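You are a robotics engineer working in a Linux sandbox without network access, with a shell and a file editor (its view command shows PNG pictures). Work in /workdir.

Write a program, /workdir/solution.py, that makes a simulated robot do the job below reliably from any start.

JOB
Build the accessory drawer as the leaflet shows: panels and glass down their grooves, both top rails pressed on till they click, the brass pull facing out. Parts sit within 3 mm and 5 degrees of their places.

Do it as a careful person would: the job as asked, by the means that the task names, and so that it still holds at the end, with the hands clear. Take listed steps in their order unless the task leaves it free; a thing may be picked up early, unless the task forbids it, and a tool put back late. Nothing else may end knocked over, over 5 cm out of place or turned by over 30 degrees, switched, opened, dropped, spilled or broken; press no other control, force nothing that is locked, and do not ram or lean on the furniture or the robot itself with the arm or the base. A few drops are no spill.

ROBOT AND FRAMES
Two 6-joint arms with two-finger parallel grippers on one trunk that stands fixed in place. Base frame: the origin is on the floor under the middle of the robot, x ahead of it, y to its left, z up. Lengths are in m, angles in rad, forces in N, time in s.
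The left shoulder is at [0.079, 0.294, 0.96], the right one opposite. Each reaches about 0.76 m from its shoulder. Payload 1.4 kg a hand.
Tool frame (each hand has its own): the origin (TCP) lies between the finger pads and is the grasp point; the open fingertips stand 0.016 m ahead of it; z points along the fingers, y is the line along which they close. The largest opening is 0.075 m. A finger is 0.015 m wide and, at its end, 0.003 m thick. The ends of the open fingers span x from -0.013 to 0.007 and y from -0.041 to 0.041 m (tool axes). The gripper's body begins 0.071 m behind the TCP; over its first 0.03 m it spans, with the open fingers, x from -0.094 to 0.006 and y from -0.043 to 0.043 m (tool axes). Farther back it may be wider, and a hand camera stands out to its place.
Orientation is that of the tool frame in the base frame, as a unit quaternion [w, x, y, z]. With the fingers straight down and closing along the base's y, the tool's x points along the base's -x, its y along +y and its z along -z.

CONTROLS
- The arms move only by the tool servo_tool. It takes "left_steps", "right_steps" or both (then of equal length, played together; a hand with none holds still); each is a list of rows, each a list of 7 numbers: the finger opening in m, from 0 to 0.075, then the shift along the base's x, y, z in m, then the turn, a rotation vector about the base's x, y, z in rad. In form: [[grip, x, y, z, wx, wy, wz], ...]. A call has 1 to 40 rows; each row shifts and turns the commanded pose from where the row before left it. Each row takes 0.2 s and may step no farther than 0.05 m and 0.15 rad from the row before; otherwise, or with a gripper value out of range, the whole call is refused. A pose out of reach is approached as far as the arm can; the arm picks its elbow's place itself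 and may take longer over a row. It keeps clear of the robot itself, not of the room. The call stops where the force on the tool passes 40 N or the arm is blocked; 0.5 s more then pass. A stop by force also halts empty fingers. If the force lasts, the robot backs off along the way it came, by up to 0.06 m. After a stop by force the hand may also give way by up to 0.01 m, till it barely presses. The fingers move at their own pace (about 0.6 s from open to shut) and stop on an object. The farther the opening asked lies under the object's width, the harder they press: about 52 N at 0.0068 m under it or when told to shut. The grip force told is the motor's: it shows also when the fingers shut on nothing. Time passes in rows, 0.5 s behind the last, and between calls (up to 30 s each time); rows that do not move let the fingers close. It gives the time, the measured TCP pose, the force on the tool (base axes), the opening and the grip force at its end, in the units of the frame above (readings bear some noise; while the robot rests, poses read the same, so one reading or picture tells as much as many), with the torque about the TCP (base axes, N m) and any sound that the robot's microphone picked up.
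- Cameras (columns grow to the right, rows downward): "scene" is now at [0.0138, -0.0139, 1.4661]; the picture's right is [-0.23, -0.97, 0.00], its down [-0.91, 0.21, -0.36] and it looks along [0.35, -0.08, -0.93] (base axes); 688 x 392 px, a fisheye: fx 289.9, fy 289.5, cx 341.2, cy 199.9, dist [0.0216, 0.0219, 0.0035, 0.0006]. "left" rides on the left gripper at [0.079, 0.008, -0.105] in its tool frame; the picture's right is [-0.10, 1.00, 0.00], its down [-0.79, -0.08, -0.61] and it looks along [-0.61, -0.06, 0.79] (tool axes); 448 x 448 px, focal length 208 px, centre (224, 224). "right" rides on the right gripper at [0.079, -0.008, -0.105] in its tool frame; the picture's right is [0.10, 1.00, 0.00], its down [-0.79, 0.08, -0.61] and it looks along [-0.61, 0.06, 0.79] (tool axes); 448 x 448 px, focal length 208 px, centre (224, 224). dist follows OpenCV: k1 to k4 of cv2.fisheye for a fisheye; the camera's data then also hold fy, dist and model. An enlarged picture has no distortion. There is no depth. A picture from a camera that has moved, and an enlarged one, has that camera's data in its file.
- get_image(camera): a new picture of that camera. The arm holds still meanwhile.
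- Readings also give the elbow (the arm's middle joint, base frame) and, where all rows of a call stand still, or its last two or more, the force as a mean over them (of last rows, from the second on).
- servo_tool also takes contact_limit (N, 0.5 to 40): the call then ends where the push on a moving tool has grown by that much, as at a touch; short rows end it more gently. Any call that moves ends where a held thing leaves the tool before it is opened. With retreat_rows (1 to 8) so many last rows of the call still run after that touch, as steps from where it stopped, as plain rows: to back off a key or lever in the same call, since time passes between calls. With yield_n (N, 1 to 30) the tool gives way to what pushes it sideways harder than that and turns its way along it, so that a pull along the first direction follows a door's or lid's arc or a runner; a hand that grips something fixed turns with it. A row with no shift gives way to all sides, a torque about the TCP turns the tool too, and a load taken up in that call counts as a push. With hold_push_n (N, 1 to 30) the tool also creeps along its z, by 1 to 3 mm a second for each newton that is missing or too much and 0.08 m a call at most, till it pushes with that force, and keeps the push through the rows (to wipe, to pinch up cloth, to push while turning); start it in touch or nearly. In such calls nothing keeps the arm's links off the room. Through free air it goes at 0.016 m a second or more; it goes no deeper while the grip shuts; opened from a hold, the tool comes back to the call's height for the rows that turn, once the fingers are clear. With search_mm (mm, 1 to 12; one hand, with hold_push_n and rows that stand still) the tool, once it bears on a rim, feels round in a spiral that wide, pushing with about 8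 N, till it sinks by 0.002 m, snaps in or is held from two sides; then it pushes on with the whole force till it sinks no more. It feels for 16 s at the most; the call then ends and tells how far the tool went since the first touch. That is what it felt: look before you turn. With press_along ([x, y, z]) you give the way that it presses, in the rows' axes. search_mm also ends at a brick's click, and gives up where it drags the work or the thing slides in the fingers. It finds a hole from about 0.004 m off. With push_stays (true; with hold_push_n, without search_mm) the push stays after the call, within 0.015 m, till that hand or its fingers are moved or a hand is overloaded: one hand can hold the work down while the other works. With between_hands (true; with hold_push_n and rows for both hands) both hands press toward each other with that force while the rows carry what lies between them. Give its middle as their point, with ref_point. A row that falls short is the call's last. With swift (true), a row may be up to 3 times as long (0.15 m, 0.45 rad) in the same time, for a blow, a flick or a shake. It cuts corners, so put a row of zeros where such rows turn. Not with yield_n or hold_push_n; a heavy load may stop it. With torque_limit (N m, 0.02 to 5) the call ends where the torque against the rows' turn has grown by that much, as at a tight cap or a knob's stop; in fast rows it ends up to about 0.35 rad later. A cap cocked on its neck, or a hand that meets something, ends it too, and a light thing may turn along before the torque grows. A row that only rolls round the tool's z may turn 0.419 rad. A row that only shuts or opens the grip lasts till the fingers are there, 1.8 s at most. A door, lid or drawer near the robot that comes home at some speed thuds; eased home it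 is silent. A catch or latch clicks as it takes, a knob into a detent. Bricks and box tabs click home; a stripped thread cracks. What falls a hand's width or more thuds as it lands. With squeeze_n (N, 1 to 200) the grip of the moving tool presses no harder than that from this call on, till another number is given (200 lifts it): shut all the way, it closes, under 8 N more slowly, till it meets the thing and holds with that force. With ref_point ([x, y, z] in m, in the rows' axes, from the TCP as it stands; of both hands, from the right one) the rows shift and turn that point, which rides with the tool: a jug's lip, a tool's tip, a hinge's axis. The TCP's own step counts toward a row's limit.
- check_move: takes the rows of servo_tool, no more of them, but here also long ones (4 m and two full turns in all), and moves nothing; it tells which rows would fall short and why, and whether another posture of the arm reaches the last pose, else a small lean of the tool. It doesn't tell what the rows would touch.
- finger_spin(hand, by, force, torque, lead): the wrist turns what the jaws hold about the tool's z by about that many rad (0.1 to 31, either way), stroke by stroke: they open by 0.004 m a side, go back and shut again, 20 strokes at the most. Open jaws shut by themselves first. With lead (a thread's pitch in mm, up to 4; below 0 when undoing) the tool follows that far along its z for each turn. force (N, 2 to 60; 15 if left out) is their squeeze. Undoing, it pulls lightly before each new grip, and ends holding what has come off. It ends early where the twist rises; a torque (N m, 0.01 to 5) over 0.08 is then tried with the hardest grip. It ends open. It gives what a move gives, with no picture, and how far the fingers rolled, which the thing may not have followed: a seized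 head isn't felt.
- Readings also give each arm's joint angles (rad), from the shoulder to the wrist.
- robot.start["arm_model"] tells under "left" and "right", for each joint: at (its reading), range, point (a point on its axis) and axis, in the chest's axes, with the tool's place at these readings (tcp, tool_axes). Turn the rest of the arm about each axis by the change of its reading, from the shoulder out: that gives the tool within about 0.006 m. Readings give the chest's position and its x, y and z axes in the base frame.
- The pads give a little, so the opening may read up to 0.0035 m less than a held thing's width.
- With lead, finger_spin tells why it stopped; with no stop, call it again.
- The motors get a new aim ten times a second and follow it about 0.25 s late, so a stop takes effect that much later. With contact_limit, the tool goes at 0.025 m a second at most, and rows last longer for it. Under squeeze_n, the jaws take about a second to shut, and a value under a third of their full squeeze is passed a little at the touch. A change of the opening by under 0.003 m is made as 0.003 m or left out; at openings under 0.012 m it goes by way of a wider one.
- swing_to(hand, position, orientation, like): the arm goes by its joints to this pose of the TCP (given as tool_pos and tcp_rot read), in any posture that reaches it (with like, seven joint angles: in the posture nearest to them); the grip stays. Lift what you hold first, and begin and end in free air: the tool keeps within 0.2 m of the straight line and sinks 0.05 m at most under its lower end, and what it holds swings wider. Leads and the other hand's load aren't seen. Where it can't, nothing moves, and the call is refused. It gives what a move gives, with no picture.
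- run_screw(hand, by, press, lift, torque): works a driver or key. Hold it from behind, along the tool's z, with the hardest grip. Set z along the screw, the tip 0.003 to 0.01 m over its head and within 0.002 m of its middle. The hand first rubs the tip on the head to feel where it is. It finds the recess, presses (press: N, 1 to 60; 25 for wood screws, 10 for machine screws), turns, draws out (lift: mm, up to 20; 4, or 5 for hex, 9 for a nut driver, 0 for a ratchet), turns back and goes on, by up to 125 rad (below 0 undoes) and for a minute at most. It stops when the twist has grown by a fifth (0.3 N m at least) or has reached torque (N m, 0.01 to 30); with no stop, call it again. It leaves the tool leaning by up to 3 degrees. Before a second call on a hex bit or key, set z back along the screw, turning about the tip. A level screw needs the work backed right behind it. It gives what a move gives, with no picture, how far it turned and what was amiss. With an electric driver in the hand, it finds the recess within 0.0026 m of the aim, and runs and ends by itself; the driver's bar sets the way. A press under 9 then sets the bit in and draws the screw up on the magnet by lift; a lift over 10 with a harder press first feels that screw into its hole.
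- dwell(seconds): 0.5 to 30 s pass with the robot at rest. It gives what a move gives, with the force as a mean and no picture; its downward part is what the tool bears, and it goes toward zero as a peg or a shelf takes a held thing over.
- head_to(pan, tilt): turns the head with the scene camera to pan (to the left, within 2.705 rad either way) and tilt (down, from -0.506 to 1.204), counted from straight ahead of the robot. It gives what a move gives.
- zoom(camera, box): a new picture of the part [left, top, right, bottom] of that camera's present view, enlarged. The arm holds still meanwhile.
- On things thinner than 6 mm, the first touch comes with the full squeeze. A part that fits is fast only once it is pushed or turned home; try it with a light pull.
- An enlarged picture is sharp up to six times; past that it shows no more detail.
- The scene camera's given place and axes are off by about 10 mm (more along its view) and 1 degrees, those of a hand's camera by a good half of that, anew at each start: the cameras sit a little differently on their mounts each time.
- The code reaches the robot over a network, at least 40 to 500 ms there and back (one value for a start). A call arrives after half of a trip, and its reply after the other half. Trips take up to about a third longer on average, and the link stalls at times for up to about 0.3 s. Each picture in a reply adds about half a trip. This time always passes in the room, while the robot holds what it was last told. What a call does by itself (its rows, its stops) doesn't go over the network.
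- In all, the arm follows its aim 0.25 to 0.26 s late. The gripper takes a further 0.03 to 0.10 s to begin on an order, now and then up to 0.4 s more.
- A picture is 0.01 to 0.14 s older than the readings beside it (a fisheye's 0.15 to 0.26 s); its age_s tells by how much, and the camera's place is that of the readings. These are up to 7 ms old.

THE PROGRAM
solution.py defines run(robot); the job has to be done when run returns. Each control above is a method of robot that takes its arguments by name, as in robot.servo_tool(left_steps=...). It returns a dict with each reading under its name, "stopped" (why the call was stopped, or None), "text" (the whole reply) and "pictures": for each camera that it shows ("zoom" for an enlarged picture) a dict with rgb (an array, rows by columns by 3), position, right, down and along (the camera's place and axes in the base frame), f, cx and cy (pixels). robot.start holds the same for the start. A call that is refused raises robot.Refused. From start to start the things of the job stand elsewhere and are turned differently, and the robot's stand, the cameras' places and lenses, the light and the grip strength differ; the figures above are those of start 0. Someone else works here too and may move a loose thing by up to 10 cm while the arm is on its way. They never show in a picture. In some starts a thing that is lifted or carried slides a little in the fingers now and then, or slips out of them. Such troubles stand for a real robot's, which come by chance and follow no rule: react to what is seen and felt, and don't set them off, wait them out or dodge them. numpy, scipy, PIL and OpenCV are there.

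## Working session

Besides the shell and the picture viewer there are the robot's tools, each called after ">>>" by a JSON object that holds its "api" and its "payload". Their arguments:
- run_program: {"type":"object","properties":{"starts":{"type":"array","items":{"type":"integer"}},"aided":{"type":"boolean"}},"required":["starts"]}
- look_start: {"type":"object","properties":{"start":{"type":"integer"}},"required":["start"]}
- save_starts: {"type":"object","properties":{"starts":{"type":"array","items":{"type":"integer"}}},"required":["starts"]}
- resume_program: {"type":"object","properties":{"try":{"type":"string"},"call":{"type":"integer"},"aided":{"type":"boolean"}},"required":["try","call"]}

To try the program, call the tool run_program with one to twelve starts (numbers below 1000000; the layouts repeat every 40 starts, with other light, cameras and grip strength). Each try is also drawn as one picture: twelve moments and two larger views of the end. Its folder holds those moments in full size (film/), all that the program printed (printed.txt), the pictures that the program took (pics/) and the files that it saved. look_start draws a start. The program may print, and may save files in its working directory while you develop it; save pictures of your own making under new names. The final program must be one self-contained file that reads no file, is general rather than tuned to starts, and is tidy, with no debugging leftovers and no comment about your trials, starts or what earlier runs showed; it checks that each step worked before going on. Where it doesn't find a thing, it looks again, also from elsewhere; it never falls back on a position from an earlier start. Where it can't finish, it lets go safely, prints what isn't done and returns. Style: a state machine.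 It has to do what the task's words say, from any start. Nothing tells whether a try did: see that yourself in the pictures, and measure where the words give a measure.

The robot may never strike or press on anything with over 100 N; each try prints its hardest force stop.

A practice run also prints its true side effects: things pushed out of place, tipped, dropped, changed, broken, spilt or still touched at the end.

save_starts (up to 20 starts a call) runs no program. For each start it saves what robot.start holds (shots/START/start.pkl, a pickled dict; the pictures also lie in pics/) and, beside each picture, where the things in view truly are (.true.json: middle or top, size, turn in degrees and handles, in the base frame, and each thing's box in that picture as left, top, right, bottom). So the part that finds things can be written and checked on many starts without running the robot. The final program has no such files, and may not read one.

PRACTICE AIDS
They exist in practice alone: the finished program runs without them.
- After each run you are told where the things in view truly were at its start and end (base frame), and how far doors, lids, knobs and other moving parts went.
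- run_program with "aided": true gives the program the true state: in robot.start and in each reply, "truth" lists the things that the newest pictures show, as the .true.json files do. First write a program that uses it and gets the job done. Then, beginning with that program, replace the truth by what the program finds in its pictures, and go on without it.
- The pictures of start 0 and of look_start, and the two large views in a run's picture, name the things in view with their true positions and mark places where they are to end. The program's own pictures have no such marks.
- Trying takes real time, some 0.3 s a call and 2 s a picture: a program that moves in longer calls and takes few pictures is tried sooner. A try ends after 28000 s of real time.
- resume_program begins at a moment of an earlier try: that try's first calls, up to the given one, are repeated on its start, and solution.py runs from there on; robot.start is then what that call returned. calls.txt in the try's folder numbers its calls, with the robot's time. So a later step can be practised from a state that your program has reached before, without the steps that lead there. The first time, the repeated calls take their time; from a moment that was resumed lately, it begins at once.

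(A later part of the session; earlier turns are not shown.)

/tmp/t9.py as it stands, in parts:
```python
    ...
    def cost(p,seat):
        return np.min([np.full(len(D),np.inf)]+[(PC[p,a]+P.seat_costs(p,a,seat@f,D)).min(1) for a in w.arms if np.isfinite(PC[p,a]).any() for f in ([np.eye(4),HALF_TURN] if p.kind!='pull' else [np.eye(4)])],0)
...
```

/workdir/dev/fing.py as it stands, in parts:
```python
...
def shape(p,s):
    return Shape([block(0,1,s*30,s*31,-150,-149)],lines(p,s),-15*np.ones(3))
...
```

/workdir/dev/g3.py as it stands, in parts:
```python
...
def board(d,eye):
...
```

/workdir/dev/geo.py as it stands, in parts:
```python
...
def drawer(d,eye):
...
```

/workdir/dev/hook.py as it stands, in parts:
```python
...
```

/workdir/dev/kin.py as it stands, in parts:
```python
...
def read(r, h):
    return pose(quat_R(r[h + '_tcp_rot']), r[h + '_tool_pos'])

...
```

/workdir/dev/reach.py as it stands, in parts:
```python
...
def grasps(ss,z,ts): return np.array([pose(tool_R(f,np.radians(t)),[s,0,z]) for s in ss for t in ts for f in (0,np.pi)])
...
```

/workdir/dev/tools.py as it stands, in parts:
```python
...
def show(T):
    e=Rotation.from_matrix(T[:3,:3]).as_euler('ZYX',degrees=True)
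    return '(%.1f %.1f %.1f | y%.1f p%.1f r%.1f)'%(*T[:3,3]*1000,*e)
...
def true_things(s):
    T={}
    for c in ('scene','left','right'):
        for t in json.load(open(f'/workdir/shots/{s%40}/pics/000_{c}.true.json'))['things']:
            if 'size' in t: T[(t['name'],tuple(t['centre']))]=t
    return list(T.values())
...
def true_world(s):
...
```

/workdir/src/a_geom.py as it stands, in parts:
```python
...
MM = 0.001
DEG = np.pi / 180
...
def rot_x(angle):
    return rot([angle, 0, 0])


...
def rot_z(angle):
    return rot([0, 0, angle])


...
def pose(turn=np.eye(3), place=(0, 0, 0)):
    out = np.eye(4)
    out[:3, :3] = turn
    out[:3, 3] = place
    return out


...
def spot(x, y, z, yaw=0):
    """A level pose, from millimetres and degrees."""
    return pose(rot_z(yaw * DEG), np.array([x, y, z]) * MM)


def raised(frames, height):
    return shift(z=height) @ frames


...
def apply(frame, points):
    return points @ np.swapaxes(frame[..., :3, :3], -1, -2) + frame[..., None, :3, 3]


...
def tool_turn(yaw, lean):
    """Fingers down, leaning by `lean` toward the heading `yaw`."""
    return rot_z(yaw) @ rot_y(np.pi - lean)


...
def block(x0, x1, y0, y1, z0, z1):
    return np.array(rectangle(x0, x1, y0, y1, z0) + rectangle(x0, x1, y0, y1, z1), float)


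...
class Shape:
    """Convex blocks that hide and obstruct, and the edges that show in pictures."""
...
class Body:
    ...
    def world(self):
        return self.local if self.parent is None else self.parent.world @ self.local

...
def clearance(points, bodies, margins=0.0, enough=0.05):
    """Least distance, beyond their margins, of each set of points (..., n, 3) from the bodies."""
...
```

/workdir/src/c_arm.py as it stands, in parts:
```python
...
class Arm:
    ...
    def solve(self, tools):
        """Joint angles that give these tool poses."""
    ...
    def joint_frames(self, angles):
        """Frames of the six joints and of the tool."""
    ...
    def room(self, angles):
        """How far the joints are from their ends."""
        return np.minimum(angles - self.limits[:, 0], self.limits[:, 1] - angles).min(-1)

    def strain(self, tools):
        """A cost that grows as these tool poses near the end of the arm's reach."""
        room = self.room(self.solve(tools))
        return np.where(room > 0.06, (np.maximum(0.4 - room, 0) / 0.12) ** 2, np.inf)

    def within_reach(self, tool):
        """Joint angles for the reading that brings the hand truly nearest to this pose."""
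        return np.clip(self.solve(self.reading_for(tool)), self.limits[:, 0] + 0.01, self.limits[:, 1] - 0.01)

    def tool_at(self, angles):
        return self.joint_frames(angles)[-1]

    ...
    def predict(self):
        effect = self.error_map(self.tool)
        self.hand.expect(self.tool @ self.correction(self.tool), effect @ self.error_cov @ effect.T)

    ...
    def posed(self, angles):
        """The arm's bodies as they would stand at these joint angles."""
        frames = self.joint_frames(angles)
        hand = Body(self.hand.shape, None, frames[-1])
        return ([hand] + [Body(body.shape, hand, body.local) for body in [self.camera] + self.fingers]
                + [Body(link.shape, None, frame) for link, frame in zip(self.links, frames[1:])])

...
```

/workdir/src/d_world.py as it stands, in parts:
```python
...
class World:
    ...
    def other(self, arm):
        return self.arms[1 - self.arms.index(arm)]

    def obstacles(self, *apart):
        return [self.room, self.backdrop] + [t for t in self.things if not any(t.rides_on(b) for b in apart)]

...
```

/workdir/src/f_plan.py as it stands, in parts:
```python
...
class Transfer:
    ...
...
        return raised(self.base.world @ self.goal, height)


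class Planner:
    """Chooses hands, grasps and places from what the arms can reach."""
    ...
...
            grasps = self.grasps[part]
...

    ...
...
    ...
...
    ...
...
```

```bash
        """Search where it was, then the whole work area."""
        last = [part.world] if part.found else [] if part.rack is None else [self.board.world @ part.rack]
        part.parent = None
        part.found = bool(last) and self.best_pose(part, last, part.DOUBT / 4, views)[0] > 0.6
        for frame in [] if part.found else self.guesses(part, views):
            close = [self.close_view(apply(frame, part.shape.box))]
            if self.best_pose(part, part.tilted(frame), part.DOUBT, close)[0] > (0.45 if isinstance(part, Pull) else 0.7):
                part.found = True
                break
        return part.found

    def survey(self):
        """Find the board, the drawer and the panels, which together fix the head camera's place."""
        views = self.overview()
        if not (self.find_board(views) and self.find_drawer(views)):
            return False
        for part in self.parts[:4]:
            self.find_part(part, views)
        for thing in self.things[1:]:
            thing.loosen(spread([0, 0, 0.5], [4, 4, 0]))
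        self.fit(views, self.things, [self.head] + self.things).refine()
        return self.tell_front()

    def refresh(self):
        """Follow what has moved, and search for what is missing; returns whether the drawer is seen."""
        views, drawer = self.overview(), self.drawer
        if self.best_pose(drawer, [drawer.local], drawer.DOUBT, views)[0] < 0.55 and not self.find_drawer(views):
            return False
        for part in self.to_do:
            self.find_part(part, views)
        return True

    # looking closely

    def glance(self, arm, thing, doubt):
        """Place the hand and the thing by the hand's own picture; returns how well the thing shows."""
        thing.expect(thing.local, doubt)
        marks = [mark for mark in (self.board, self.drawer) if mark is not thing]
        return self.observe([self.hand_view(arm, thing)], marks + [thing], [thing]).support(thing)[0]

    def locate(self, arm):
        """Place the hand by the board and the drawer."""
        return self.observe([self.hand_view(arm)], [self.board, self.drawer], [])

    def examine(self, arm, thing):
        """A first look from the hand at the thing that it is to take; returns how well that shows."""
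        if isinstance(thing, Pull):
            self.locate(arm)
            frames = [thing.world] + thing.tilted(thing.world)
            return self.best_pose(thing, frames, thing.DOUBT, [self.hand_view(arm, thing)])[0]
        return self.glance(arm, thing, thing.DOUBT / 2)

    def compare(self, part, base, watcher, doubt):
        """Place the part against the drawer or the board, from the head and from a watching hand."""
        boxes, marks = part.end_boxes(), [base]
        if isinstance(part, Pull):
            boxes, marks = [np.vstack(boxes)] + self.glass.end_boxes(), [base, self.glass]
        views = [self.close_view(np.vstack(boxes))] + [self.close_view(box, watcher) for box in boxes]
        part.expect(part.local, doubt)
        self.drawer.expect(self.drawer.local, spread([0, 0, 0.25], [1, 1, 0]))
        fit = self.observe(views, marks + [part], [part, self.drawer])
        return min(fit.support(part)[0], fit.support(base)[0])


E
cat > src/e_move.py <<'E'
# ---------------------------------------------------------------- moving

class Trouble(Exception):
    """A step did not go as expected."""


class Mover:
    """Moves one arm at a time, to poses that are meant truly and not as read."""

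    def __init__(self, world):
        self.world = world

    def send(self, arm, rows, **options):
        for first in range(0, len(rows), 40):
            batch = rows[first:first + 40]
            reply = self.world.robot.servo_tool(**{arm.name + '_steps': batch}, **options)
            self.world.update(reply)
            for row in batch:
                arm.aim = pose(rot(row[4:]) @ arm.aim[:3, :3], arm.aim[:3, 3] + row[1:4])
            if reply['stopped']:
                arm.aim = arm.tool
                raise Trouble('the %s arm was stopped: %s' % (arm.name, reply['stopped']))

    def stand(self, arm, count, **options):
        self.send(arm, [[float(arm.grip), 0, 0, 0, 0, 0, 0]] * count, **options)

    def set_grip(self, arm, opening):
        arm.grip = min(opening, 0.075)
        self.stand(arm, 2)

    def straight(self, arm, tool, speed=0.06):
        self.send(arm, rows_through([arm.tool, arm.tool_at(arm.within_reach(tool))], arm.grip, speed))

    def rise(self, arm, height, speed=0.06):
        self.straight(arm, raised(arm.hand.world, height), speed)

    def relax(self, arm):
        """Take back what the soft arm was told beyond what it touches."""
        if not near(arm.aim, arm.tool, 1, 2):
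            self.send(arm, rows_through([arm.aim, arm.tool], arm.grip, 0.06))

    def press(self, arm, force):
        """Push straight down with this force, and ease off again."""
        self.stand(arm, 8, hold_push_n=force, press_along=[0, 0, -1])
        self.stand(arm, 12, hold_push_n=1, press_along=[0, 0, -1])
        arm.aim = arm.tool

    def sweep(self, arm, stops):
        """Readings along a path that is straight in the joints between these stops."""
        return [arm.tool_at(a + (b - a) * share) for a, b in chain(stops)
                for share in np.linspace(0, 1, int(abs(b - a).max() / 0.04) + 2)]

    def lifted(self, arm, angles, height):
        """Joint angles with the tool at least at this height, drawn in if it would be out of reach."""
        tool = arm.tool_at(angles)
        if tool[2, 3] >= height:
            return angles
        tool[2, 3] = height
        return np.clip(arm.solve(tool), arm.limits[:, 0] + 0.05, arm.limits[:, 1] - 0.05)

    def travel_to(self, arm, angles):
        """Go to these joint angles over whatever lies between."""
        points = arm.hull(max(arm.opening, arm.grip))
        if arm.load:
            points = np.vstack([points, apply(arm.load.local, arm.load.shape.hull)])
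        obstacles = self.world.obstacles(arm.hand) + self.world.other(arm).bodies
        best = (-np.inf, None)
        for height in BOARD_TOP + np.array([0, 0.08, 0.12, 0.15, 0.18, 0.21, 0.24, 0.28, 0.32]):
            path = self.sweep(arm, [arm.angles, self.lifted(arm, arm.angles, height),
                                    self.lifted(arm, angles, height), angles])
            truly = np.array([tool @ arm.correction(tool) for tool in path])
            spots = apply(truly, points)
            free = clearance(spots, obstacles)
            wanted = np.min([free[end] + 0.2 * norm((spots - spots[end])[..., :2]).max(1) for end in (0, -1)], 0)
            spare = (free - np.minimum(wanted - 0.004, 0.025)).min()
            if spare > best[0]:
                best = spare, path
            if spare >= 0:
                break
        self.send(arm, rows_through([arm.tool] + best[1][1:], arm.grip, 0.15 if arm.load else 0.2))
        arm.aim = arm.tool

    def travel(self, arm, tool):
        self.travel_to(arm, arm.within_reach(tool))

    def park(self, arm):
        if norm(arm.angles - arm.rest_angles) > 0.2:
            self.travel_to(arm, arm.rest_angles)


E
cat > src/f_plan.py <<'E'
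# ---------------------------------------------------------------- planning

def pinches():
    """Tool poses with the fingertips at the origin, and a cost for how they lean."""
    return [(spot(0, 0, 6 * abs(np.sin(lean * DEG)), flip) @ pose(tool_turn(0, lean * DEG)) @ spot(0, 0, -16),
             (lean / 25) ** 2) for lean, flip in product(range(-28, 50, 7), (0, 180))]


class Grasps:
    """Tool poses in a thing's frame: as the fingers come to it, and once they have shut on it."""
    SPAN = {Panel: 60, Rail: 90, Pull: 15}
    STYLES = {  # height of the fingertips in mm, roll and skew against the part in degrees, cost
        Panel: [(6, 0, 0, 0)],
        Rail: [(-4.2, 0, 0, 0), (-1, 0, 0, 3), (2.3, 0, 0, 10), (-4.2, 0, 25, 6), (-4.2, 0, -25, 6)],
        Pull: [(-2.5, 0, 0, 0), (-1, 0, 0, 0.5), (-1, -5, 0, 2), (1, -5, 0, 5)]}

    def __init__(self, rows, gape):
        self.take, self.hold, self.width, self.cost = map(np.array, zip(*rows))
        self.opening = self.width + gape

    @classmethod
    def of_part(cls, part):
        span, rows = cls.SPAN[type(part)], []
        for tool, cost in pinches():
            for along, (tips, roll, skew, extra) in product(range(-span, span + 1, 15), cls.STYLES[type(part)]):
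                rows.append((spot(along, 0, tips, skew) @ pose(rot_x(roll * DEG)) @ tool, spot(along, 0, tips) @ tool,
                             2 * part.shape.half[1], cost + extra + (along / min(35, 0.7 * span)) ** 2))
            if isinstance(part, Pull):
                endwise = spot(0, -4, -2, 90) @ tool
                rows.append((endwise, endwise, 2 * part.shape.half[0], cost + 5))
        return cls(rows, 0.024 if isinstance(part, Panel) else 0.015)

    @classmethod
    def of_drawer(cls, with_back):
        places = [(spot(x, y, 60, yaw), 0.022) for x in (-139, 139) for y in (-99, 99) for yaw in (0, 90)]
        places += [(spot(x, 99, 60), 0.008) for x in (-70, 0, 70)] * with_back
        return cls([(place @ tool, place @ tool, width, cost) for place, width in places for tool, cost in pinches()], 0.02)


class Transfer:
    """One hand takes a thing with one grasp to a goal on the drawer or on the board."""

    def __init__(self, thing, arm, grasps, index, base, goal, entry=0.0):
        self.thing, self.arm, self.index, self.base, self.goal, self.entry = thing, arm, index, base, goal, entry
        self.take, self.hold = grasps.take[index], grasps.hold[index]
        self.width, self.opening = grasps.width[index], grasps.opening[index]

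    def over_thing(self, height):
        return raised(self.thing.world @ self.take, height)

    def over_goal(self, height):
        return raised(self.base.world @ self.goal, height)


class Planner:
    """Chooses hands, grasps and places from what the arms can reach."""
    EXTRA_MOVE, HOPELESS = 5.0, 60.0

    def __init__(self, world):
        self.world = world
        self.grasps = {part: Grasps.of_part(part) for part in world.parts}
        self.picks = {}

    def crowding(self, arm, tools, openings, obstacles):
        """A cost that grows as the gripper nears the obstacles."""
        cost = np.zeros(len(tools))
        for opening in np.unique(openings):
            hull, same = arm.hull(opening), openings == opening
            free = clearance(apply(tools[same], hull), obstacles, 0.08 * np.maximum(-hull[:, 2] - 0.01, 0), 0.02)
            tips = np.vstack([hull[hull[:, 2] > 0] + np.array([x, y, 0]) * MM for x in (-5, 5) for y in (-3, 3)])
            tight = clearance(apply(tools[same], tips), obstacles, 0, 0.01) < -2 * MM
            cost[same] = np.where(free > -0.5 * MM, 2.0 * tight, np.inf)
        return cost

    def access_costs(self, part, arm, frame, holds):
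        """Cost of having the hand at each of these grasps while the part rests in this pose."""
        grasps, tools = self.grasps[part], frame @ holds
        cost = arm.strain(tools) + np.minimum(arm.strain(raised(tools, 0.04)), 12) / 2
        usable = np.isfinite(cost)
        others = self.world.obstacles(part)
        cost[usable] += self.crowding(arm, tools[usable], grasps.opening[usable], others + [Body(part.shape, None, frame)])
        cost[usable] += self.crowding(arm, tools[usable], grasps.width[usable], others)
        return cost

    def pick_costs(self, part, arm):
        if (part, arm) not in self.picks:
            grasps = self.grasps[part]
            self.picks[part, arm] = grasps.cost + (self.access_costs(part, arm, part.world, grasps.take) if part.found else 0)
        return self.picks[part, arm]

    def seat_costs(self, part, arm, seat, drawers):
        """Cost of each grasp for setting the part into this seat, for each pose of the drawer."""
        world, grasps = self.world, self.grasps[part]
        around = [Body(world.drawer.shape), Body(part.shape, None, seat)]
        if isinstance(part, Pull):
            around += [Body(other.shape, None, place) for other in world.parts[:-1] for place in other.seats]
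        usable = np.isfinite(self.crowding(arm, seat @ grasps.hold, grasps.opening, around))
        tools = drawers[:, None] @ (seat @ grasps.hold[usable])
        cost = np.full((len(drawers), len(usable)), np.inf)
        cost[:, usable] = arm.strain(tools) + arm.strain(raised(tools, part.ENTRY + 0.016))
        return cost

    def effort(self, part, seat, drawers):
        """Least cost of seating the part, at once or after a change of grasp, for each pose of the drawer."""
        best = np.full(len(drawers), self.HOPELESS)
        for arm, turn in product(self.world.arms, part.TURNS):
            picks = self.pick_costs(part, arm)
            if np.isfinite(picks).any():
                seats = self.seat_costs(part, arm, seat @ turn, drawers)
                best = np.minimum(best, (picks + seats).min(1))
                if not isinstance(part, Panel):
                    best = np.minimum(best, picks.min() + self.EXTRA_MOVE + (self.grasps[part].cost + seats).min(1))
        return best

    def shared_efforts(self, part, drawers):
        """For each free seat that the part may take, the effort for it and for its twin."""
        seats = self.world.free_seats(part)
        twins = [other for other in self.world.to_do if other.seats is part.seats and other is not part]
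        return np.array([self.effort(part, seat, drawers) + sum(self.effort(twin, rest, drawers) for twin in twins)
                         for seat, rest in zip(seats, seats[::-1])])

    def to_seat(self, part, seat):
        """The cheapest transfer of the part to this seat, after its cost."""
        drawer, best = self.world.drawer, (np.inf, None)
        for arm, turn in product(self.world.arms, part.TURNS):
            cost = self.pick_costs(part, arm) + self.seat_costs(part, arm, seat @ turn, drawer.world[None])[0]
            if cost.min() < best[0]:
                best = cost.min(), Transfer(part, arm, self.grasps[part], cost.argmin(), drawer, seat @ turn, part.ENTRY)
        return best

    def free_places(self, part):
        """Poses on the board in which the part would rest clear of everything."""
        world, half = self.world, part.shape.half
        places = np.array([spot(side * x, y, 0, yaw) for side in (-1, 1) for x in range(230, 420, 30)
                           for y in range(-135, 136, 30) for yaw in range(0, 360, 30)])
        outline = Shape([block(*np.outer(half[:2] / MM + [12, 22], [-1, 1]).ravel(), 4, 5)]).hull
        spots = abs(apply(places, outline))
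        places = places[(spots[..., 0].min(1) > 195) & (spots.max(1) < [0.45, 0.18, 1]).all(1)]
        places = places[clearance(apply(world.board.world @ places, outline), world.obstacles(part)) > 0]
        rest = pose(rot_x(16 * DEG * isinstance(part, Pull)))
        return places @ raised(rest, -apply(rest, part.shape.hull)[:, 2].min())

    def to_board(self, part, seats, drawer):
        """The best transfer to a free place from which the part is easy to seat, after its cost."""
        world, grasps, best = self.world, self.grasps[part], (np.inf, None)
        places = self.free_places(part)
        frames = world.board.world @ places
        for arm in world.arms:
            picks = self.pick_costs(part, arm)
            later = grasps.cost + np.min([self.seat_costs(part, arm, seat @ turn, drawer[None])[0]
                                          for seat, turn in product(seats, part.TURNS)], 0).clip(0, 20)
            strain = arm.strain(frames[:, None] @ grasps.hold)
            rough = (picks + strain).min(1) + (later + strain).min(1) + norm((frames - part.world)[:, :3, 3])
            for k in np.argsort(rough)[:min(5, np.isfinite(rough).sum())]:
                access = self.access_costs(part, arm, frames[k], grasps.hold)
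                cost = (picks + access).min() + (later + access).min() + self.EXTRA_MOVE
                if cost < best[0]:
                    best = cost, Transfer(part, arm, grasps, (picks + access).argmin(), world.board, places[k])
        return best

    def drawer_paths(self):
        """Ways to slide the drawer between the racks and to turn it there, in the board's frame."""
        start = inv(self.world.board.world) @ self.world.drawer.world
        for y, way in product((0, -25, -50), (1, -1)):
            middle = spot(0, y, 0, yaw_of(start) / DEG)
            shares = np.linspace(0, 1, int(norm((middle - start)[:3, 3]) / 0.015) + 2)
            yield np.array([between(start, middle, share) for share in shares]
                           + [middle @ spot(0, 0, 0, way * turn) for turn in range(6, 181, 6)])

    def best_drawer_path(self):
        """The path after which the rest of the job is easiest, and the loose parts in its way."""
        world, best = self.world, (np.inf, None, [])
        paths = list(self.drawer_paths())
        firsts = {id(part.seats): part for part in world.to_do[::-1]}.values()
        efforts = sum(self.shared_efforts(part, world.board.world @ np.concatenate(paths)).min(0) for part in firsts)
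        outline = Shape([block(-158, 158, -118, 118, 4, 5)]).hull
        loose = [part for part in world.to_do if part.found and not isinstance(part, Panel)]
        for path, effort in zip(paths, np.split(efforts, np.cumsum([len(path) for path in paths]))):
            spots, steps = apply(world.board.world @ path, outline), np.arange(len(path))
            free = clearance(spots, world.obstacles(world.drawer, *loose))
            blocked = np.cumsum(free < min(free[0], 0)) > 0
            met = [np.cumsum(clearance(spots, [part]) < 0.005) * steps > 0 for part in loose]
            cost = np.where(blocked, np.inf, effort + self.EXTRA_MOVE * ((steps > 0) + sum(met)) + 0.15 * steps)
            end = cost.argmin()
            if cost[end] < best[0]:
                best = cost[end], path[:end + 1], [part for part, hit in zip(loose, met) if hit[end]]
        return best[1:]

    def drag_along(self, path):
        """The transfer that takes the drawer farthest along the path."""
        world, options = self.world, []
        grasps = Grasps.of_drawer(world.parts[0].done)
        for arm in world.arms:
            tools = (world.board.world @ path)[:, None] @ grasps.hold
            strain = np.maximum.accumulate(arm.strain(tools) + arm.strain(raised(tools, 0.05)) / 2)
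            usable = np.flatnonzero(strain[1] < 6)
            usable = usable[np.isfinite(self.crowding(arm, tools[0, usable], grasps.opening[usable], world.obstacles()))]
            for k in usable:
                free = clearance(apply(tools[:, k], arm.hull(grasps.opening[k])), world.obstacles(world.drawer))
                count = np.cumprod((strain[:, k] < 6) & (free > min(0.012, free[0] - MM))).sum()
                if count > 1:
                    cost = grasps.cost[k] + strain[count - 1, k] - count + self.EXTRA_MOVE * (count < len(path))
                    options.append((cost, Transfer(world.drawer, arm, grasps, k, world.board, path[:count])))
        return min(options, key=lambda option: option[0])[1] if options else None

    def next_transfer(self):
        """What to move next, or None if there is no way."""
        world, self.picks = self.world, {}
        part, drawer = world.to_do[0], world.drawer.world
        efforts = self.shared_efforts(part, drawer[None])[:, 0]
        if part is world.parts[0] or efforts.min() > 2 * self.EXTRA_MOVE:
            path, in_the_way = self.best_drawer_path()
            if in_the_way:
                transfer = self.to_board(in_the_way[0], in_the_way[0].seats, world.board.world @ path[-1])[1]
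            else:
                transfer = self.drag_along(path) if len(path) > 1 else None
            if transfer:
                return transfer
        seat = world.free_seats(part)[efforts.argmin()]
        options = [self.to_seat(part, seat)]
        if options[0][0] > self.EXTRA_MOVE and not isinstance(part, Panel):
            options.append(self.to_board(part, [seat], drawer))
        return min(options, key=lambda option: option[0])[1]

    def lookout(self, transfer):
        """A pose from which the free hand sees the part's ends meet their guides, or None."""
        world, worker, part = self.world, transfer.arm, transfer.thing
        arm, head = world.other(worker), world.head.world[:3, 3]
        frames = [transfer.over_goal(height) for height in (transfer.entry, 0, transfer.entry + 0.05)]
        busy = [worker.posed(worker.within_reach(frame @ transfer.hold)) for frame in frames]
        ends = apply(frames[0], part.ends)

        def sight(eye, bodies):
            rays = (ends - eye) / norm(ends - eye)[:, None]
            seen = ~ray_hits(eye, ends, np.concatenate([body.planes for body in bodies]), 1.0, -0.008)
            return seen[:, None, None] * (np.eye(3) - rays[:, :, None] * rays[:, None])

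        options = []
        for heading, dip, distance in product(range(0, 360, 15), (12, 22, 32), (0.3, 0.37, 0.45, 0.55)):
            turn = tool_turn(heading * DEG, (75 - dip) * DEG)
            eye = ends.mean(0) - distance * tool_turn(heading * DEG, (90 - dip) * DEG)[:, 2]
            tool = pose(turn, eye - turn @ arm.camera.local[:3, 3])
            if arm.strain(tool) < 3:
                bodies = arm.posed(arm.solve(tool))
                sights = sight(head, busy[0] + bodies) + sight(eye, busy[0]) * 0.5 / distance + 0.05 * np.eye(3)
                broadside = abs(frames[0][:2, 1] @ rot_z(heading * DEG)[:2, 0])
                blur = np.sqrt(np.trace(inv(sights), axis1=1, axis2=2)).sum()
                options.append((blur + 1.5 * abs(broadside - 0.8) + 0.1 * arm.strain(tool), tool, bodies))
        others = sum(busy, worker.bodies) + [Body(part.shape, None, frame) for frame in frames] + world.obstacles()
        for _, tool, bodies in sorted(options, key=lambda option: option[0]):
            if clearance(np.vstack([body.hull for body in bodies[:4] + bodies[5:]]), others) > 0.045:
                return tool
        return None


E
cat > src/g_job.py <<'E'
# ---------------------------------------------------------------- the state machine

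class Job:
    """Each state is a method that returns the next state, or None at the end."""
    STEADY = spread(0.4, 0.8)
    SLID = spread([2, 5, 1.5], [5, 1.5, 4])
    PATIENCE = 8

    def __init__(self, robot):
        self.robot = robot
        self.world = World(robot)
        self.mover = Mover(self.world)
        self.planner = Planner(self.world)
        self.task = self.watcher = self.offset = None
        self.troubles = self.misses = 0

    def run(self):
        state = self.wake
        while state is not None:
            try:
                state = state()
            except (Trouble, self.robot.Refused) as trouble:
                print('%s: %s' % (state.__name__, trouble))
                self.troubles += 1
                state = self.recover if self.troubles < 2 * self.PATIENCE else None
        left = [part.name for part in self.world.to_do]
        print('Not done: %s.' % ', '.join(left) if left else 'The drawer is built.')

    # looking and deciding

    def wake(self):
        for arm in self.world.arms:
            calibrated = self.world.calibrate_hand(arm)
            self.mover.park(arm)
            if not calibrated:
                self.world.calibrate_hand(arm)
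        return self.survey

    def survey(self):
        for pan, tilt in ((0, 1.06), (-0.15, 1.0), (0.1, 1.1)):
            self.world.update(self.robot.head_to(pan=pan, tilt=tilt))
            if self.world.survey():
                return self.look_round
        print('The work board and the drawer floor were not found.')
        return None

    def look_round(self):
        for arm in sorted(self.world.arms, key=lambda arm: arm is not self.watcher):
            self.mover.park(arm)
        if self.troubles >= self.PATIENCE or not self.world.to_do:
            return None
        if not self.world.refresh():
            raise Trouble('the drawer is not to be seen')
        if not self.world.to_do[0].found:
            raise Trouble('the %s is not to be seen' % self.world.to_do[0].name)
        return self.plan

    def plan(self):
        self.task, self.misses = self.planner.next_transfer(), 0
        if self.task is None:
            raise Trouble('no hand can bring the %s to its place' % self.world.to_do[0].name)
        return self.approach

    # taking hold

    def approach(self):
        task, arm, thing = self.task, self.task.arm, self.task.thing
        self.mover.park(self.world.other(arm))
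        arm.grip, expected = task.opening, thing.world
        self.mover.travel(arm, task.over_thing(thing.DEPTH + 0.04))
        if self.world.examine(arm, thing) < 0.45:
            raise Trouble('the %s is not where it was seen' % thing.name)
        if near(expected, thing.world, 8, 12):
            return self.descend
        self.troubles += 0.5
        return self.plan

    def descend(self):
        task, arm, thing = self.task, self.task.arm, self.task.thing
        for height in (thing.DEPTH + 0.012, 0.001, 0, 0, 0):
            self.mover.straight(arm, task.over_thing(height))
            if self.world.glance(arm, thing, thing.DOUBT / 16) < 0.35:
                raise Trouble('the %s has moved' % thing.name)
            if near(task.over_thing(0), arm.hand.world, 3, 1 + 120 * thing.DEPTH):
                return self.grasp
        if near(task.over_thing(0), arm.hand.world, 5, 5):
            return self.grasp
        raise Trouble('the fingers do not get round the %s' % thing.name)

    def grasp(self):
        task, arm, thing = self.task, self.task.arm, self.task.thing
        self.mover.set_grip(arm, 0)
        if not -3 * MM < arm.opening - task.width < 1.5 * MM:
            raise Trouble('the fingers did not shut squarely on the %s' % thing.name)
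        if thing is self.world.drawer:
            return self.drag
        slip = to_twist(inv(arm.hand.world) @ task.over_thing(0)) * [0, 1, 0, 1, 0, 1]
        thing.parent, thing.local, arm.load = arm.hand, from_twist(slip) @ inv(task.hold), thing
        return self.lift

    def drag(self):
        """Slide the drawer along its path, correcting each step by where it has got to."""
        world, arm, drawer = self.world, self.task.arm, self.world.drawer
        for step, frame in enumerate(world.board.world @ np.r_[self.task.goal[1:], self.task.goal[-1:]]):
            before = arm.hand.world
            self.mover.straight(arm, frame @ inv(drawer.world) @ before, 0.04)
            turn = yaw_of(arm.hand.world @ inv(before))
            drawer.local = flat_pose(*arm.hand.world[:2, 3], turn) @ inv(flat_pose(*before[:2, 3], 0)) @ drawer.local
            if step % 2 == 1:
                world.best_pose(drawer, [drawer.local], drawer.DOUBT, [world.close_view(drawer.box)])
            if not near(arm.aim, arm.tool, 25, 70):
                raise Trouble('the drawer does not follow the hand')
        return self.release

    def lift(self):
        arm, part = self.task.arm, self.task.thing
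        self.mover.rise(arm, 0.035)
        if self.world.glance(arm, part, spread(2, 2)) < 0.3:
            raise Trouble('the %s does not show in the hand' % part.name)
        return self.carry

    # setting down

    def move_over_goal(self, height, speed=0.04):
        self.mover.straight(self.task.arm, self.task.over_goal(height) @ inv(self.task.thing.local), speed)

    def measure(self, doubt):
        """Find how far the part's ends are from the goal."""
        task, part = self.task, self.task.thing
        if self.world.compare(part, task.base, self.watcher, doubt) < 0.5:
            if task.arm.load:
                self.world.glance(task.arm, part, self.SLID)
            self.world.locate(self.watcher)
            if self.world.compare(part, task.base, self.watcher, self.SLID / 4) < 0.4:
                raise Trouble('the %s or its place is not where it should be' % part.name)
        self.offset = part.offset_from(task.over_goal(0))

    def carry(self):
        task, arm, part = self.task, self.task.arm, self.task.thing
        self.mover.travel(arm, task.over_goal(task.entry + 0.028) @ inv(part.local))
        if isinstance(part, Pull):
            self.world.locate(arm)
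        if self.world.glance(arm, part, self.SLID) < 0.3:
            raise Trouble('the %s does not show in the hand' % part.name)
        return self.watch if task.entry else self.lay_down

    def lay_down(self):
        for height in (0.008, 0.0):
            self.move_over_goal(height)
        return self.release

    def watch(self):
        tool, self.watcher = self.planner.lookout(self.task), self.task.arm
        if tool is not None:
            self.watcher = self.world.other(self.task.arm)
            self.watcher.grip = 0.075
            self.mover.travel(self.watcher, tool)
            self.world.locate(self.watcher)
        self.world.clicks = 0
        return self.align

    def align(self):
        task, part = self.task, self.task.thing
        for attempt in range(12):
            self.measure(self.STEADY * (1 if attempt else 4))
            gaps = self.offset[:, 2] - task.entry
            roll = to_twist(inv(task.over_goal(0)) @ part.world)[0]
            error = max((abs(self.offset[:, :2]) / part.PLAY).max(), np.ptp(gaps) / (1.5 * MM), abs(roll) / DEG)
            if error < 1 + attempt / 8 and gaps.max() < 0.008:
                return self.enter
            self.move_over_goal(task.entry + (0.0045 if error < 4 else 0.009))
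        raise Trouble('the %s cannot be held over its place' % part.name)

    def enter(self):
        task = self.task
        for _ in range(2):
            heights = self.offset[:, 2]
            self.mover.rise(task.arm, task.entry - 0.009 - heights.mean(), 0.03)
            self.measure(2 * self.STEADY)
            if self.offset[:, 2].max() < task.entry - 0.004:
                return self.lower
            if self.offset[:, 2].max() > task.entry - 0.0012:
                break
        self.misses += 1
        if self.misses > 5:
            raise Trouble('the %s does not go in' % task.thing.name)
        self.mover.relax(task.arm)
        self.mover.rise(task.arm, task.entry + 0.008 - self.offset[:, 2].min())
        return self.align

    def lower(self):
        for _ in range(3):
            if self.offset[:, 2].max() < 0.0015:
                break
            self.mover.rise(self.task.arm, -self.offset[:, 2].mean() - 0.004, 0.04)
            self.measure(4 * self.STEADY)
        return self.press if self.task.thing.PRESSED else self.release

    def press(self):
        for force in (10, 19, 28):
            if not self.world.clicks:
                self.mover.press(self.task.arm, force)
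        return self.release

    def let_go(self, arm, opening):
        self.mover.relax(arm)
        if arm.load:
            arm.load.attach(None)
        arm.load = None
        self.mover.set_grip(arm, opening)
        self.mover.rise(arm, 0.055)

    def release(self):
        self.let_go(self.task.arm, self.task.opening)
        return self.check if self.task.base is self.world.drawer else self.look_round

    def check(self):
        part = self.task.thing
        self.measure(4 * self.STEADY)
        if (abs(self.offset) > np.array([2.8, 2, 2]) * MM).any():
            raise Trouble('the %s does not sit in its place' % part.name)
        part.parent, part.local, part.done = self.world.drawer, self.task.goal, True
        self.troubles = 0
        return self.look_round

    # when something went wrong

    def recover(self):
        for arm in self.world.arms:
            if arm.load and arm.opening > self.task.width / 2:
                return None
            if self.task and arm is self.task.arm and norm(arm.angles - arm.rest_angles) > 0.2:
                self.let_go(arm, max(self.task.opening, arm.opening + 0.01 * (arm.grip == 0)))
        return self.look_round


def run(robot):
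    Job(robot).run()
E
cat > dev/hook.py <<'E'
import functools as _ft
def _wrap(cls,name,after=None,before=None):
    f=getattr(cls,name)
    @_ft.wraps(f)
    def g(s,*a,**k):
        if before: before(s,*a,**k)
        r=f(s,*a,**k)
        if after: after(s,r,*a,**k)
        return r
    setattr(cls,name,g)
def _nm(b): return getattr(b,'name','board')
def _obs(w,fit,views,bodies,unknowns):
    arms=[a for a in w.arms if any(v.camera is a.camera for v in views)]
    log('  ',w.robot.n,'obs',' '.join(a.name[0]+tw(inv(a.tool)@a.hand.world) for a in arms),' '.join('%s %s'%(_nm(b).split()[-1],'/'.join('%.2f'%fit.support(b,[v])[0] for v in views)) for b in bodies),
        ' '.join('d'+tw(inv(u.prior)@u.local) for u in unknowns[:1]))
_wrap(World,'observe',_obs)
_wrap(World,'best_pose',lambda w,r,b,fr,d,v: log('  ',w.robot.n,'best',_nm(b),np.array(r[:3]),show(b.world)))
_wrap(World,'update',lambda w,r,rd: log('  ',w.robot.n,'HEARD',rd['heard']) if rd.get('heard') else None)
def _task(p,t):
    if t: log('TASK',t.thing.name,t.arm.name,'to',_nm(t.base),'take',show(t.take),'goal',show(t.goal if t.goal.ndim==2 else t.goal[-1]),t.goal.shape[:-2])
_wrap(Planner,'next_transfer',_task)
_wrap(Planner,'lookout',lambda p,r,t: log('   lookout',r is not None and show(r)))
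_wrap(Job,'measure',lambda j,r,d: log('      OFF',(j.offset/MM).ravel().round(1),'roll %.1f'%(to_twist(inv(j.task.over_goal(0))@j.task.thing.world)[0]/DEG),'lead',((j.task.arm.aim-j.task.arm.tool)[:3,3]/MM).round(0),'inhand',tw(j.task.hold@inv(j.task.arm.hand.world)@j.task.thing.world)))
_wrap(Mover,'set_grip',lambda m,r,a,o: log('   grip',a.opening))
_wrap(Mover,'stand',lambda m,r,a,c,**k: log('   push',k['hold_push_n'],a.force,show(a.tool)) if k.get('hold_push_n') else None)
for _n,_f in list(vars(Job).items()):
    if callable(_f) and _f.__code__.co_argcount==1 and _n!='run':
        _wrap(Job,_n,None,lambda j,_n=_n: log(j.robot.n,'%.0fs'%j.robot.t,_n.upper()))
import builtins as _bi
def print(*a,**k):
    _bi.print(*a,**k)
    if 'file' not in k: log('PRINT',*a)
def run(robot):
    global JOB
    JOB=Job(Recorder(robot)); JOB.run()
E
cat > dev/mk <<'E'
#!/bin/sh
cd /workdir; cat src/*.py dev/rec.py dev/hook.py $@ > solution.py; python3 -m pyflakes solution.py 2>/dev/null; python3 -c "import runpy; runpy.run_path('solution.py')"
E
chmod +x dev/mk; dev/mk
cat > dev/simplan.py <<'E'
# plans the whole job on the true layouts, teleporting things
exec(open('/workdir/dev/tools.py').read())
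for s in [int(a) for a in sys.argv[1:]] or range(40):
    w=true_world(s); w.head.local=pose(place=(0.02,0,1.47)); P=Planner(w); out=[]; t=time.time()
    for a in w.arms:
        a.tool=a.tool_at(a.rest_angles); a.predict()
        for l,f in zip(a.links,a.joint_frames(a.rest_angles)[1:]): l.local=f
    while w.to_do and len(out)<14:
        T=P.next_transfer()
        if T is None: out.append('FAIL '+w.to_do[0].name); break
        lean=np.degrees(np.arcsin(-T.hold[2,0])); tag=T.arm.name[0].upper()
        if T.thing is w.drawer:
            out.append('DRAG%s %.0f>%.0f,y%.0f(l%.0f)'%(tag,yaw_of(T.goal[0])/DEG,yaw_of(T.goal[-1])/DEG,T.goal[-1][1,3]/MM,lean)); w.drawer.local=w.board.world@T.goal[-1]
        elif T.base is w.board:
            out.append('STAGE%s %s(%.1f)'%(tag,T.thing.name[-4:],P.pick_costs(T.thing,T.arm)[T.index])); T.thing.local=w.board.world@T.goal
        else:
            c=P.pick_costs(T.thing,T.arm)[T.index]+P.seat_costs(T.thing,T.arm,T.goal,w.drawer.world[None])[0,T.index]
            for f,sg in zip(T.arm.fingers,(1,-1)): f.local=shift(y=sg*T.width/2)
            lo=P.lookout(T)
            out.append('%s%.1f/%s'%(tag,c,'NO' if lo is None else '%.0f'%(100*norm((lo@w.other(T.arm).camera.local-T.over_goal(0))[:2,3])))); T.thing.parent=w.drawer; T.thing.local=T.goal; T.thing.done=True; T.thing.found=True
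    print(s,' '.join(out),'%.0fs'%(time.time()-t),flush=True)
E
export OMP_NUM_THREADS=1 OPENBLAS_NUM_THREADS=1; (python3 dev/simplan.py $(seq 0 19) > /tmp/p1.txt 2>&1 & python3 dev/simplan.py $(seq 20 39) > /tmp/p2.txt 2>&1; wait); cat /tmp/p1.txt /tmp/p2.txt
```

```text
0 DRAGR 6>-36,y0(l7) R3.0/36 L1.4/29 L2.1/36 R1.2/29 L10.0/36 R0.2/29 L0.1/36 18s
1 DRAGL 2>-28,y0(l0) R0.9/29 L1.4/31 L0.3/28 R0.1/29 L0.3/28 R0.0/29 L6.9/29 16s
2 DRAGL -0>-48,y-50(l0) R0.1/36 L0.3/NO L0.4/29 R0.1/28 L0.3/29 R0.0/29 L0.0/34 15s
3 R2.2/36 R1.3/29 L0.4/28 R0.0/36 L0.3/29 R0.0/36 R4.8/34 14s
4 DRAGL -90>-66,y0(l0) R0.1/36 L0.3/NO L1.3/29 R0.1/29 L0.9/29 R0.0/36 L0.3/36 17s
5 R2.2/36 R2.8/29 L0.3/28 R0.0/34 L0.1/29 R0.0/36 R0.1/34 12s
6 DRAGR 0>-30,y-50(l0) R1.4/29 R4.2/36 L2.0/28 R0.3/29 L1.9/28 R0.1/28 L0.7/29 19s
7 DRAGR -89>-47,y-50(l0) R0.1/36 L1.0/NO L0.9/29 R0.1/29 L0.7/29 R0.0/29 L0.0/34 20s
8 DRAGR 106>130,y-25(l0) R0.1/31 L0.3/29 L0.3/NO R0.1/36 L0.3/29 R0.0/34 DRAGL 130>-86,y-25(l28) L2.5/29 17s
9 R0.0/36 R1.4/29 L0.3/29 R0.7/36 L0.3/29 R0.0/28 L10.0/34 13s
10 R0.1/28 L0.0/34 L2.8/29 R1.2/34 L0.0/34 R1.6/29 L0.3/29 11s
11 R2.9/36 R0.5/29 L0.9/28 R0.0/36 L0.7/28 R0.1/28 R0.3/29 14s
12 R0.1/36 R4.1/34 L0.5/29 R4.0/29 L0.3/29 R0.1/29 L8.9/34 12s
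13 DRAGL -87>-51,y-50(l0) R0.3/36 L0.2/31 L0.4/29 R0.3/29 L0.3/29 R0.0/34 L0.0/28 16s
14 DRAGR 12>-6,y-50(l0) R0.4/36 R0.4/29 L0.7/34 R0.0/36 L0.3/28 R0.0/36 R2.4/34 21s
15 DRAGR -84>-42,y-50(l0) R0.3/29 L0.9/31 L0.7/29 R0.3/29 L0.7/29 R0.0/29 L2.0/34 17s
16 DRAGR -104>-116,y-50(l0) R0.1/29 R2.1/29 L0.3/NO R0.7/29 L0.1/31 R0.7/29 L1.4/29 19s
17 R1.8/36 R1.3/29 L0.3/28 R0.0/36 L0.3/29 R0.0/36 R0.0/36 14s
18 DRAGR 90>0,y-50(l0) R0.7/36 R2.1/28 L0.1/28 R0.0/34 L0.1/29 R0.0/28 FAIL brass pull 20s
19 DRAGR -163>161,y-50(l0) R0.0/34 R2.8/34 L0.6/28 R0.7/29 L0.5/28 R0.0/29 R3.5/29 18s
20 DRAGR 102>-12,y-50(l0) R0.5/36 R2.1/29 L0.3/28 R0.0/34 L0.1/29 R0.0/28 L0.1/31 22s
21 DRAGR 92>-118,y-50(l28) R0.1/29 R1.3/29 L0.7/31 R0.4/29 L0.4/NO R0.6/29 L1.8/28 16s
22 DRAGL 0>-36,y-50(l0) R0.3/36 L0.5/31 L0.3/29 R0.1/31 L0.1/29 R0.0/29 L0.0/34 16s
23 DRAGL -95>-41,y-50(l0) R0.9/29 L0.3/29 L0.5/29 R0.5/28 L0.3/29 R0.0/36 L0.0/28 15s
24 DRAGR 104>-40,y-50(l49) R0.1/36 L1.4/NO L0.5/29 R0.1/34 L0.3/29 R0.0/29 L0.1/34 20s
25 DRAGL 8>-34,y-50(l7) R1.5/36 L0.9/29 L0.8/29 R0.5/29 L0.7/29 R0.0/29 L0.0/34 15s
26 R0.0/29 R0.7/29 L0.3/NO R0.2/29 L0.3/NO R0.3/36 R7.8/29 12s
27 DRAGR -76>-34,y-50(l0) R1.1/29 L2.8/31 L1.4/29 R0.1/29 L1.3/29 R0.0/29 L0.2/29 16s
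28 DRAGL -1>-7,y0(l0) R2.1/36 L3.8/34 L0.2/29 R0.1/36 L0.5/29 R0.0/29 R0.0/42 17s
29 DRAGR 5>-115,y-50(l0) R0.1/29 R2.3/29 L0.4/NO R0.7/29 L0.1/31 R0.7/29 L1.4/29 16s
30 R0.7/36 R1.3/28 L0.1/28 R0.0/34 L0.1/28 R0.0/28 FAIL brass pull 12s
31 DRAGR 0>-30,y-50(l0) R1.6/29 L3.0/31 L1.4/28 R0.3/29 L1.3/28 R0.1/28 L5.3/29 16s
32 DRAGL -91>-43,y-50(l0) R1.4/29 L0.6/29 L1.3/29 R0.7/29 L0.9/29 R0.0/29 L0.0/34 15s
33 FAIL back panel 5s
34 DRAGL -76>-106,y-50(l0) R0.0/29 R1.0/29 L0.3/NO R0.2/29 L0.1/NO R0.3/36 L0.3/28 21s
35 DRAGR 4>-32,y0(l0) R3.0/29 L1.3/29 L1.4/36 R0.9/29 L1.3/36 R0.1/29 L0.3/36 15s
36 DRAGR -100>-40,y-50(l0) R0.3/29 L1.1/31 L0.9/29 R0.2/29 L0.7/29 R0.0/29 L0.5/34 17s
37 DRAGL -179>-89,y-50(l21) DRAGR -89>-35,y-50(l7) R1.4/36 L1.3/28 L0.9/29 R0.3/29 L0.8/29 R0.0/29 L0.4/36 20s
38 DRAGL 98>-4,y-25(l0) R0.3/36 R1.4/28 L0.1/28 R0.0/42 L10.0/28 R0.0/28 L0.5/NO 25s
39 R1.7/36 R1.3/29 L0.3/28 R0.0/36 L0.3/29 R0.0/36 FAIL brass pull 15s
```

```bash
cd /workdir
cat > /tmp/t1.py <<'E'
exec(open('/workdir/dev/tools.py').read())
for s in (39,18,30):
    w=true_world(s); P=Planner(w); p=w.parts[6]
    print(s,len(P.free_places(p)),len(P.free_places(w.parts[4])),[P.pick_costs(p,a).min() for a in w.arms],show(p.world),[t for t in true_things(s) if 'pull' in t['name']])
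    half=p.shape.half
    outline = Shape([block(*np.outer(half[:2] / MM + [12, 22], [-1, 1]).ravel(), 4, 5)]).hull
    print(outline.min(0),outline.max(0))
    g=P.grasps[p]
    for a in w.arms:
        q=a.solve(p.world@g.take); r=a.room(q); k=r.argmax(); print(r.max(),q[k],show(g.take[k]))
E
python3 /tmp/t1.py
```

```text
39 0 0 [np.float64(0.0), np.float64(0.07840000000000001)] (252.0 -160.0 757.0 | y163.0 p0.0 r16.0) [{'name': 'brass pull', 'centre': [0.252, -0.16, 0.756], 'size': [0.048, 0.025, 0.018], 'yaw': 163.0, 'tilt': 16, 'foot_top_z': [0.744, 0.768], 'box': [189, 71, 218, 118]}]
[-0.036 -0.035  0.004] [0.036 0.035 0.005]
1.1657609478878381 [-1.199  0.733  1.564  0.25  -0.316 -0.894] (-5.8 -0.0 15.5 | y-0.0 p35.0 r180.0)
0.8899518155790507 [0.542 0.479 1.92  0.886 0.128 0.848] (-15.0 1.4 14.9 | y0.0 p0.0 r175.0)
18 0 0 [np.float64(8.63275231284386), np.float64(21.986214338064883)] (250.0 186.0 751.0 | y-109.0 p0.0 r30.0) [{'name': 'brass pull', 'centre': [0.25, 0.186, 0.75], 'size': [0.048, 0.025, 0.018], 'yaw': -109.0, 'tilt': 30, 'foot_top_z': [0.737, 0.764], 'box': [423, 109, 448, 144]}]
[-0.036 -0.035  0.004] [0.036 0.035 0.005]
0.6244244536185093 [-0.512  0.319  2.19   0.599 -0.006 -0.181] (0.0 3.5 14.9 | y-90.0 p-28.0 r-180.0)
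1.1395130271081757 [ 1.35   0.854  1.491  0.045  0.396 -0.217] (-4.3 1.4 14.8 | y-4.5 p41.8 r173.3)
30 0 0 [np.float64(inf), np.float64(inf)] (206.0 231.0 757.0 | y-101.0 p0.0 r17.0) [{'name': 'brass pull', 'centre': [0.206, 0.231, 0.756], 'size': [0.048, 0.025, 0.018], 'yaw': -101.0, 'tilt': 17, 'foot_top_z': [0.744, 0.768]}]
[-0.036 -0.035  0.004] [0.036 0.035 0.005]
0.5994774124349189 [-0.363  0.336  2.214  0.781  0.033 -0.168] (0.0 3.5 14.9 | y-90.0 p-28.0 r-180.0)
1.219078236640185 [ 1.394  0.806  1.519  0.064  0.229 -0.19 ] (25.7 -0.0 13.4 | y-0.0 p42.0 r180.0)
```

```bash
cd /workdir && cat > dev/ed.py <<'E'
def sub(f,a,b):
    f=__import__('glob').glob('/workdir/src/'+f+'*')[0] if '/' not in f else f
    s=open(f).read(); assert s.count(a)==1,(f,a,s.count(a)); open(f,'w').write(s.replace(a,b))
E
python3 - <<'E'
exec(open('dev/ed.py').read())
sub('f',"> 195)","> 0.195)")
sub('f',"""            if isinstance(part, Pull):
                endwise = spot(0, -4, -2, 90) @ tool
                rows.append((endwise, endwise, 2 * part.shape.half[0], cost + 5))""",
"""            for roll in (0, -20) * isinstance(part, Pull):
                endwise = spot(0, -4, -2) @ pose(rot_x(roll * DEG) @ rot_z(np.pi / 2)) @ tool
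                rows.append((endwise, endwise, 2 * part.shape.half[0], cost + 6))""")
sub('f',"""        cost[:, usable] = arm.strain(tools) + arm.strain(raised(tools, part.ENTRY + 0.016))
        return cost""","""        cost[:, usable] = arm.strain(tools) + arm.strain(raised(tools, part.ENTRY + 0.016))
        return cost + 2 * np.maximum(grasps.cost - 3, 0)""")
E
cat > /tmp/t1.py <<'E'
exec(open('/workdir/dev/tools.py').read())
for s,yaw,y in ((2,-48,-50),(26,-109,10)):
    w=true_world(s); P=Planner(w); w.head.local=pose(place=(0.02,0,1.47)); w.drawer.local=w.board.world@spot(0,y,0,yaw)
    for a in w.arms:
        a.tool=a.tool_at(a.rest_angles); a.predict()
        for l,f in zip(a.links,a.joint_frames(a.rest_angles)[1:]): l.local=f
    p=w.parts[1]
    for seat in p.seats:
        c,T=P.to_seat(p,seat); print(s,c,T.arm.name,show(T.over_goal(0)),P.lookout(T) is not None)
        arm=w.other(T.arm)
        busy=T.arm.posed(T.arm.within_reach(T.over_goal(.07)@T.hold))
        ends = apply(T.over_goal(.07), p.ends)
        for heading, dip, distance in product(range(0, 360, 15), (22,), (0.3, 0.37, 0.45, 0.55)):
            turn = tool_turn(heading * DEG, (75 - dip) * DEG)
            eye = ends.mean(0) - distance * tool_turn(heading * DEG, (90 - dip) * DEG)[:, 2]
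            tool = pose(turn, eye - turn @ arm.camera.local[:3, 3])
            if arm.strain(tool)<9 and P.lookout(T) is None:
                b=arm.posed(arm.solve(tool))
                print('  ',heading,distance,arm.strain(tool).round(1),arm.solve(tool),[round(float(clearance(x.hull,busy+w.obstacles())),3) for x in b])
E
python3 /tmp/t1.py
```

```text
2 0.31360000000000005 left (266.0 -132.4 799.6 | y-49.0 p0.0 r0.0) False
   0 0.3 7.9 [ 1.838 -0.217  2.052  1.643  0.879  1.997] [-0.006, 0.033, -0.011, 0.032, 0.021, -0.031, -0.07]
   15 0.3 3.5 [ 1.932 -0.576  2.25   1.599  0.918  1.736] [0.037, 0.033, 0.026, 0.032, 0.01, 0.05, 0.0]
   30 0.3 3.9 [ 1.933 -1.049  2.368  1.612  0.908  1.306] [0.05, 0.033, 0.032, 0.032, 0.006, 0.05, 0.05]
   45 0.3 2.9 [-0.296 -1.34   2.395  1.529 -0.782 -0.846] [0.05, 0.033, 0.032, 0.036, 0.009, 0.05, 0.05]
   60 0.3 5.8 [-0.591 -0.744  2.309  1.666 -0.922 -1.683] [0.05, 0.033, 0.032, 0.037, 0.007, 0.05, 0.05]
   75 0.3 7.2 [-0.519 -0.346  2.142  1.672 -0.883 -1.983] [0.035, 0.033, 0.034, 0.026, 0.016, 0.05, 0.05]
2 0.3688370513615541 left (475.8 50.0 799.6 | y-49.0 p0.0 r0.0) True
26 0.31360000000000005 left (250.3 -91.7 799.6 | y-110.0 p0.0 r0.0) False
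   15 0.3 1.2 [ 1.931 -0.379  2.142  1.507  0.919  1.733] [0.002, 0.033, -0.009, 0.024, 0.015, 0.009, -0.04]
   30 0.3 0.1 [ 1.929 -0.821  2.328  1.419  0.907  1.3  ] [0.026, 0.033, 0.022, 0.009, 0.006, 0.05, 0.028]
   45 0.3 4.1 [ 1.409 -1.378  2.438  1.26   0.485  0.409] [0.05, 0.033, 0.03, 0.012, 0.01, 0.05, 0.05]
   60 0.3 0.0 [-0.127 -1.119  2.391  1.395 -0.828 -0.963] [0.026, 0.033, 0.008, 0.016, 0.006, 0.05, 0.05]
   75 0.3 1.3 [-0.285 -0.589  2.247  1.515 -0.925 -1.61 ] [0.035, 0.033, 0.011, 0.01, 0.01, 0.05, 0.05]
   90 0.3 6.3 [-0.242 -0.204  2.033  1.62  -0.887 -1.96 ] [0.031, 0.05, 0.025, 0.011, 0.021, 0.05, 0.05]
26 0.7055999999999999 right (511.5 -186.8 799.6 | y70.0 p0.0 r0.0) True
```

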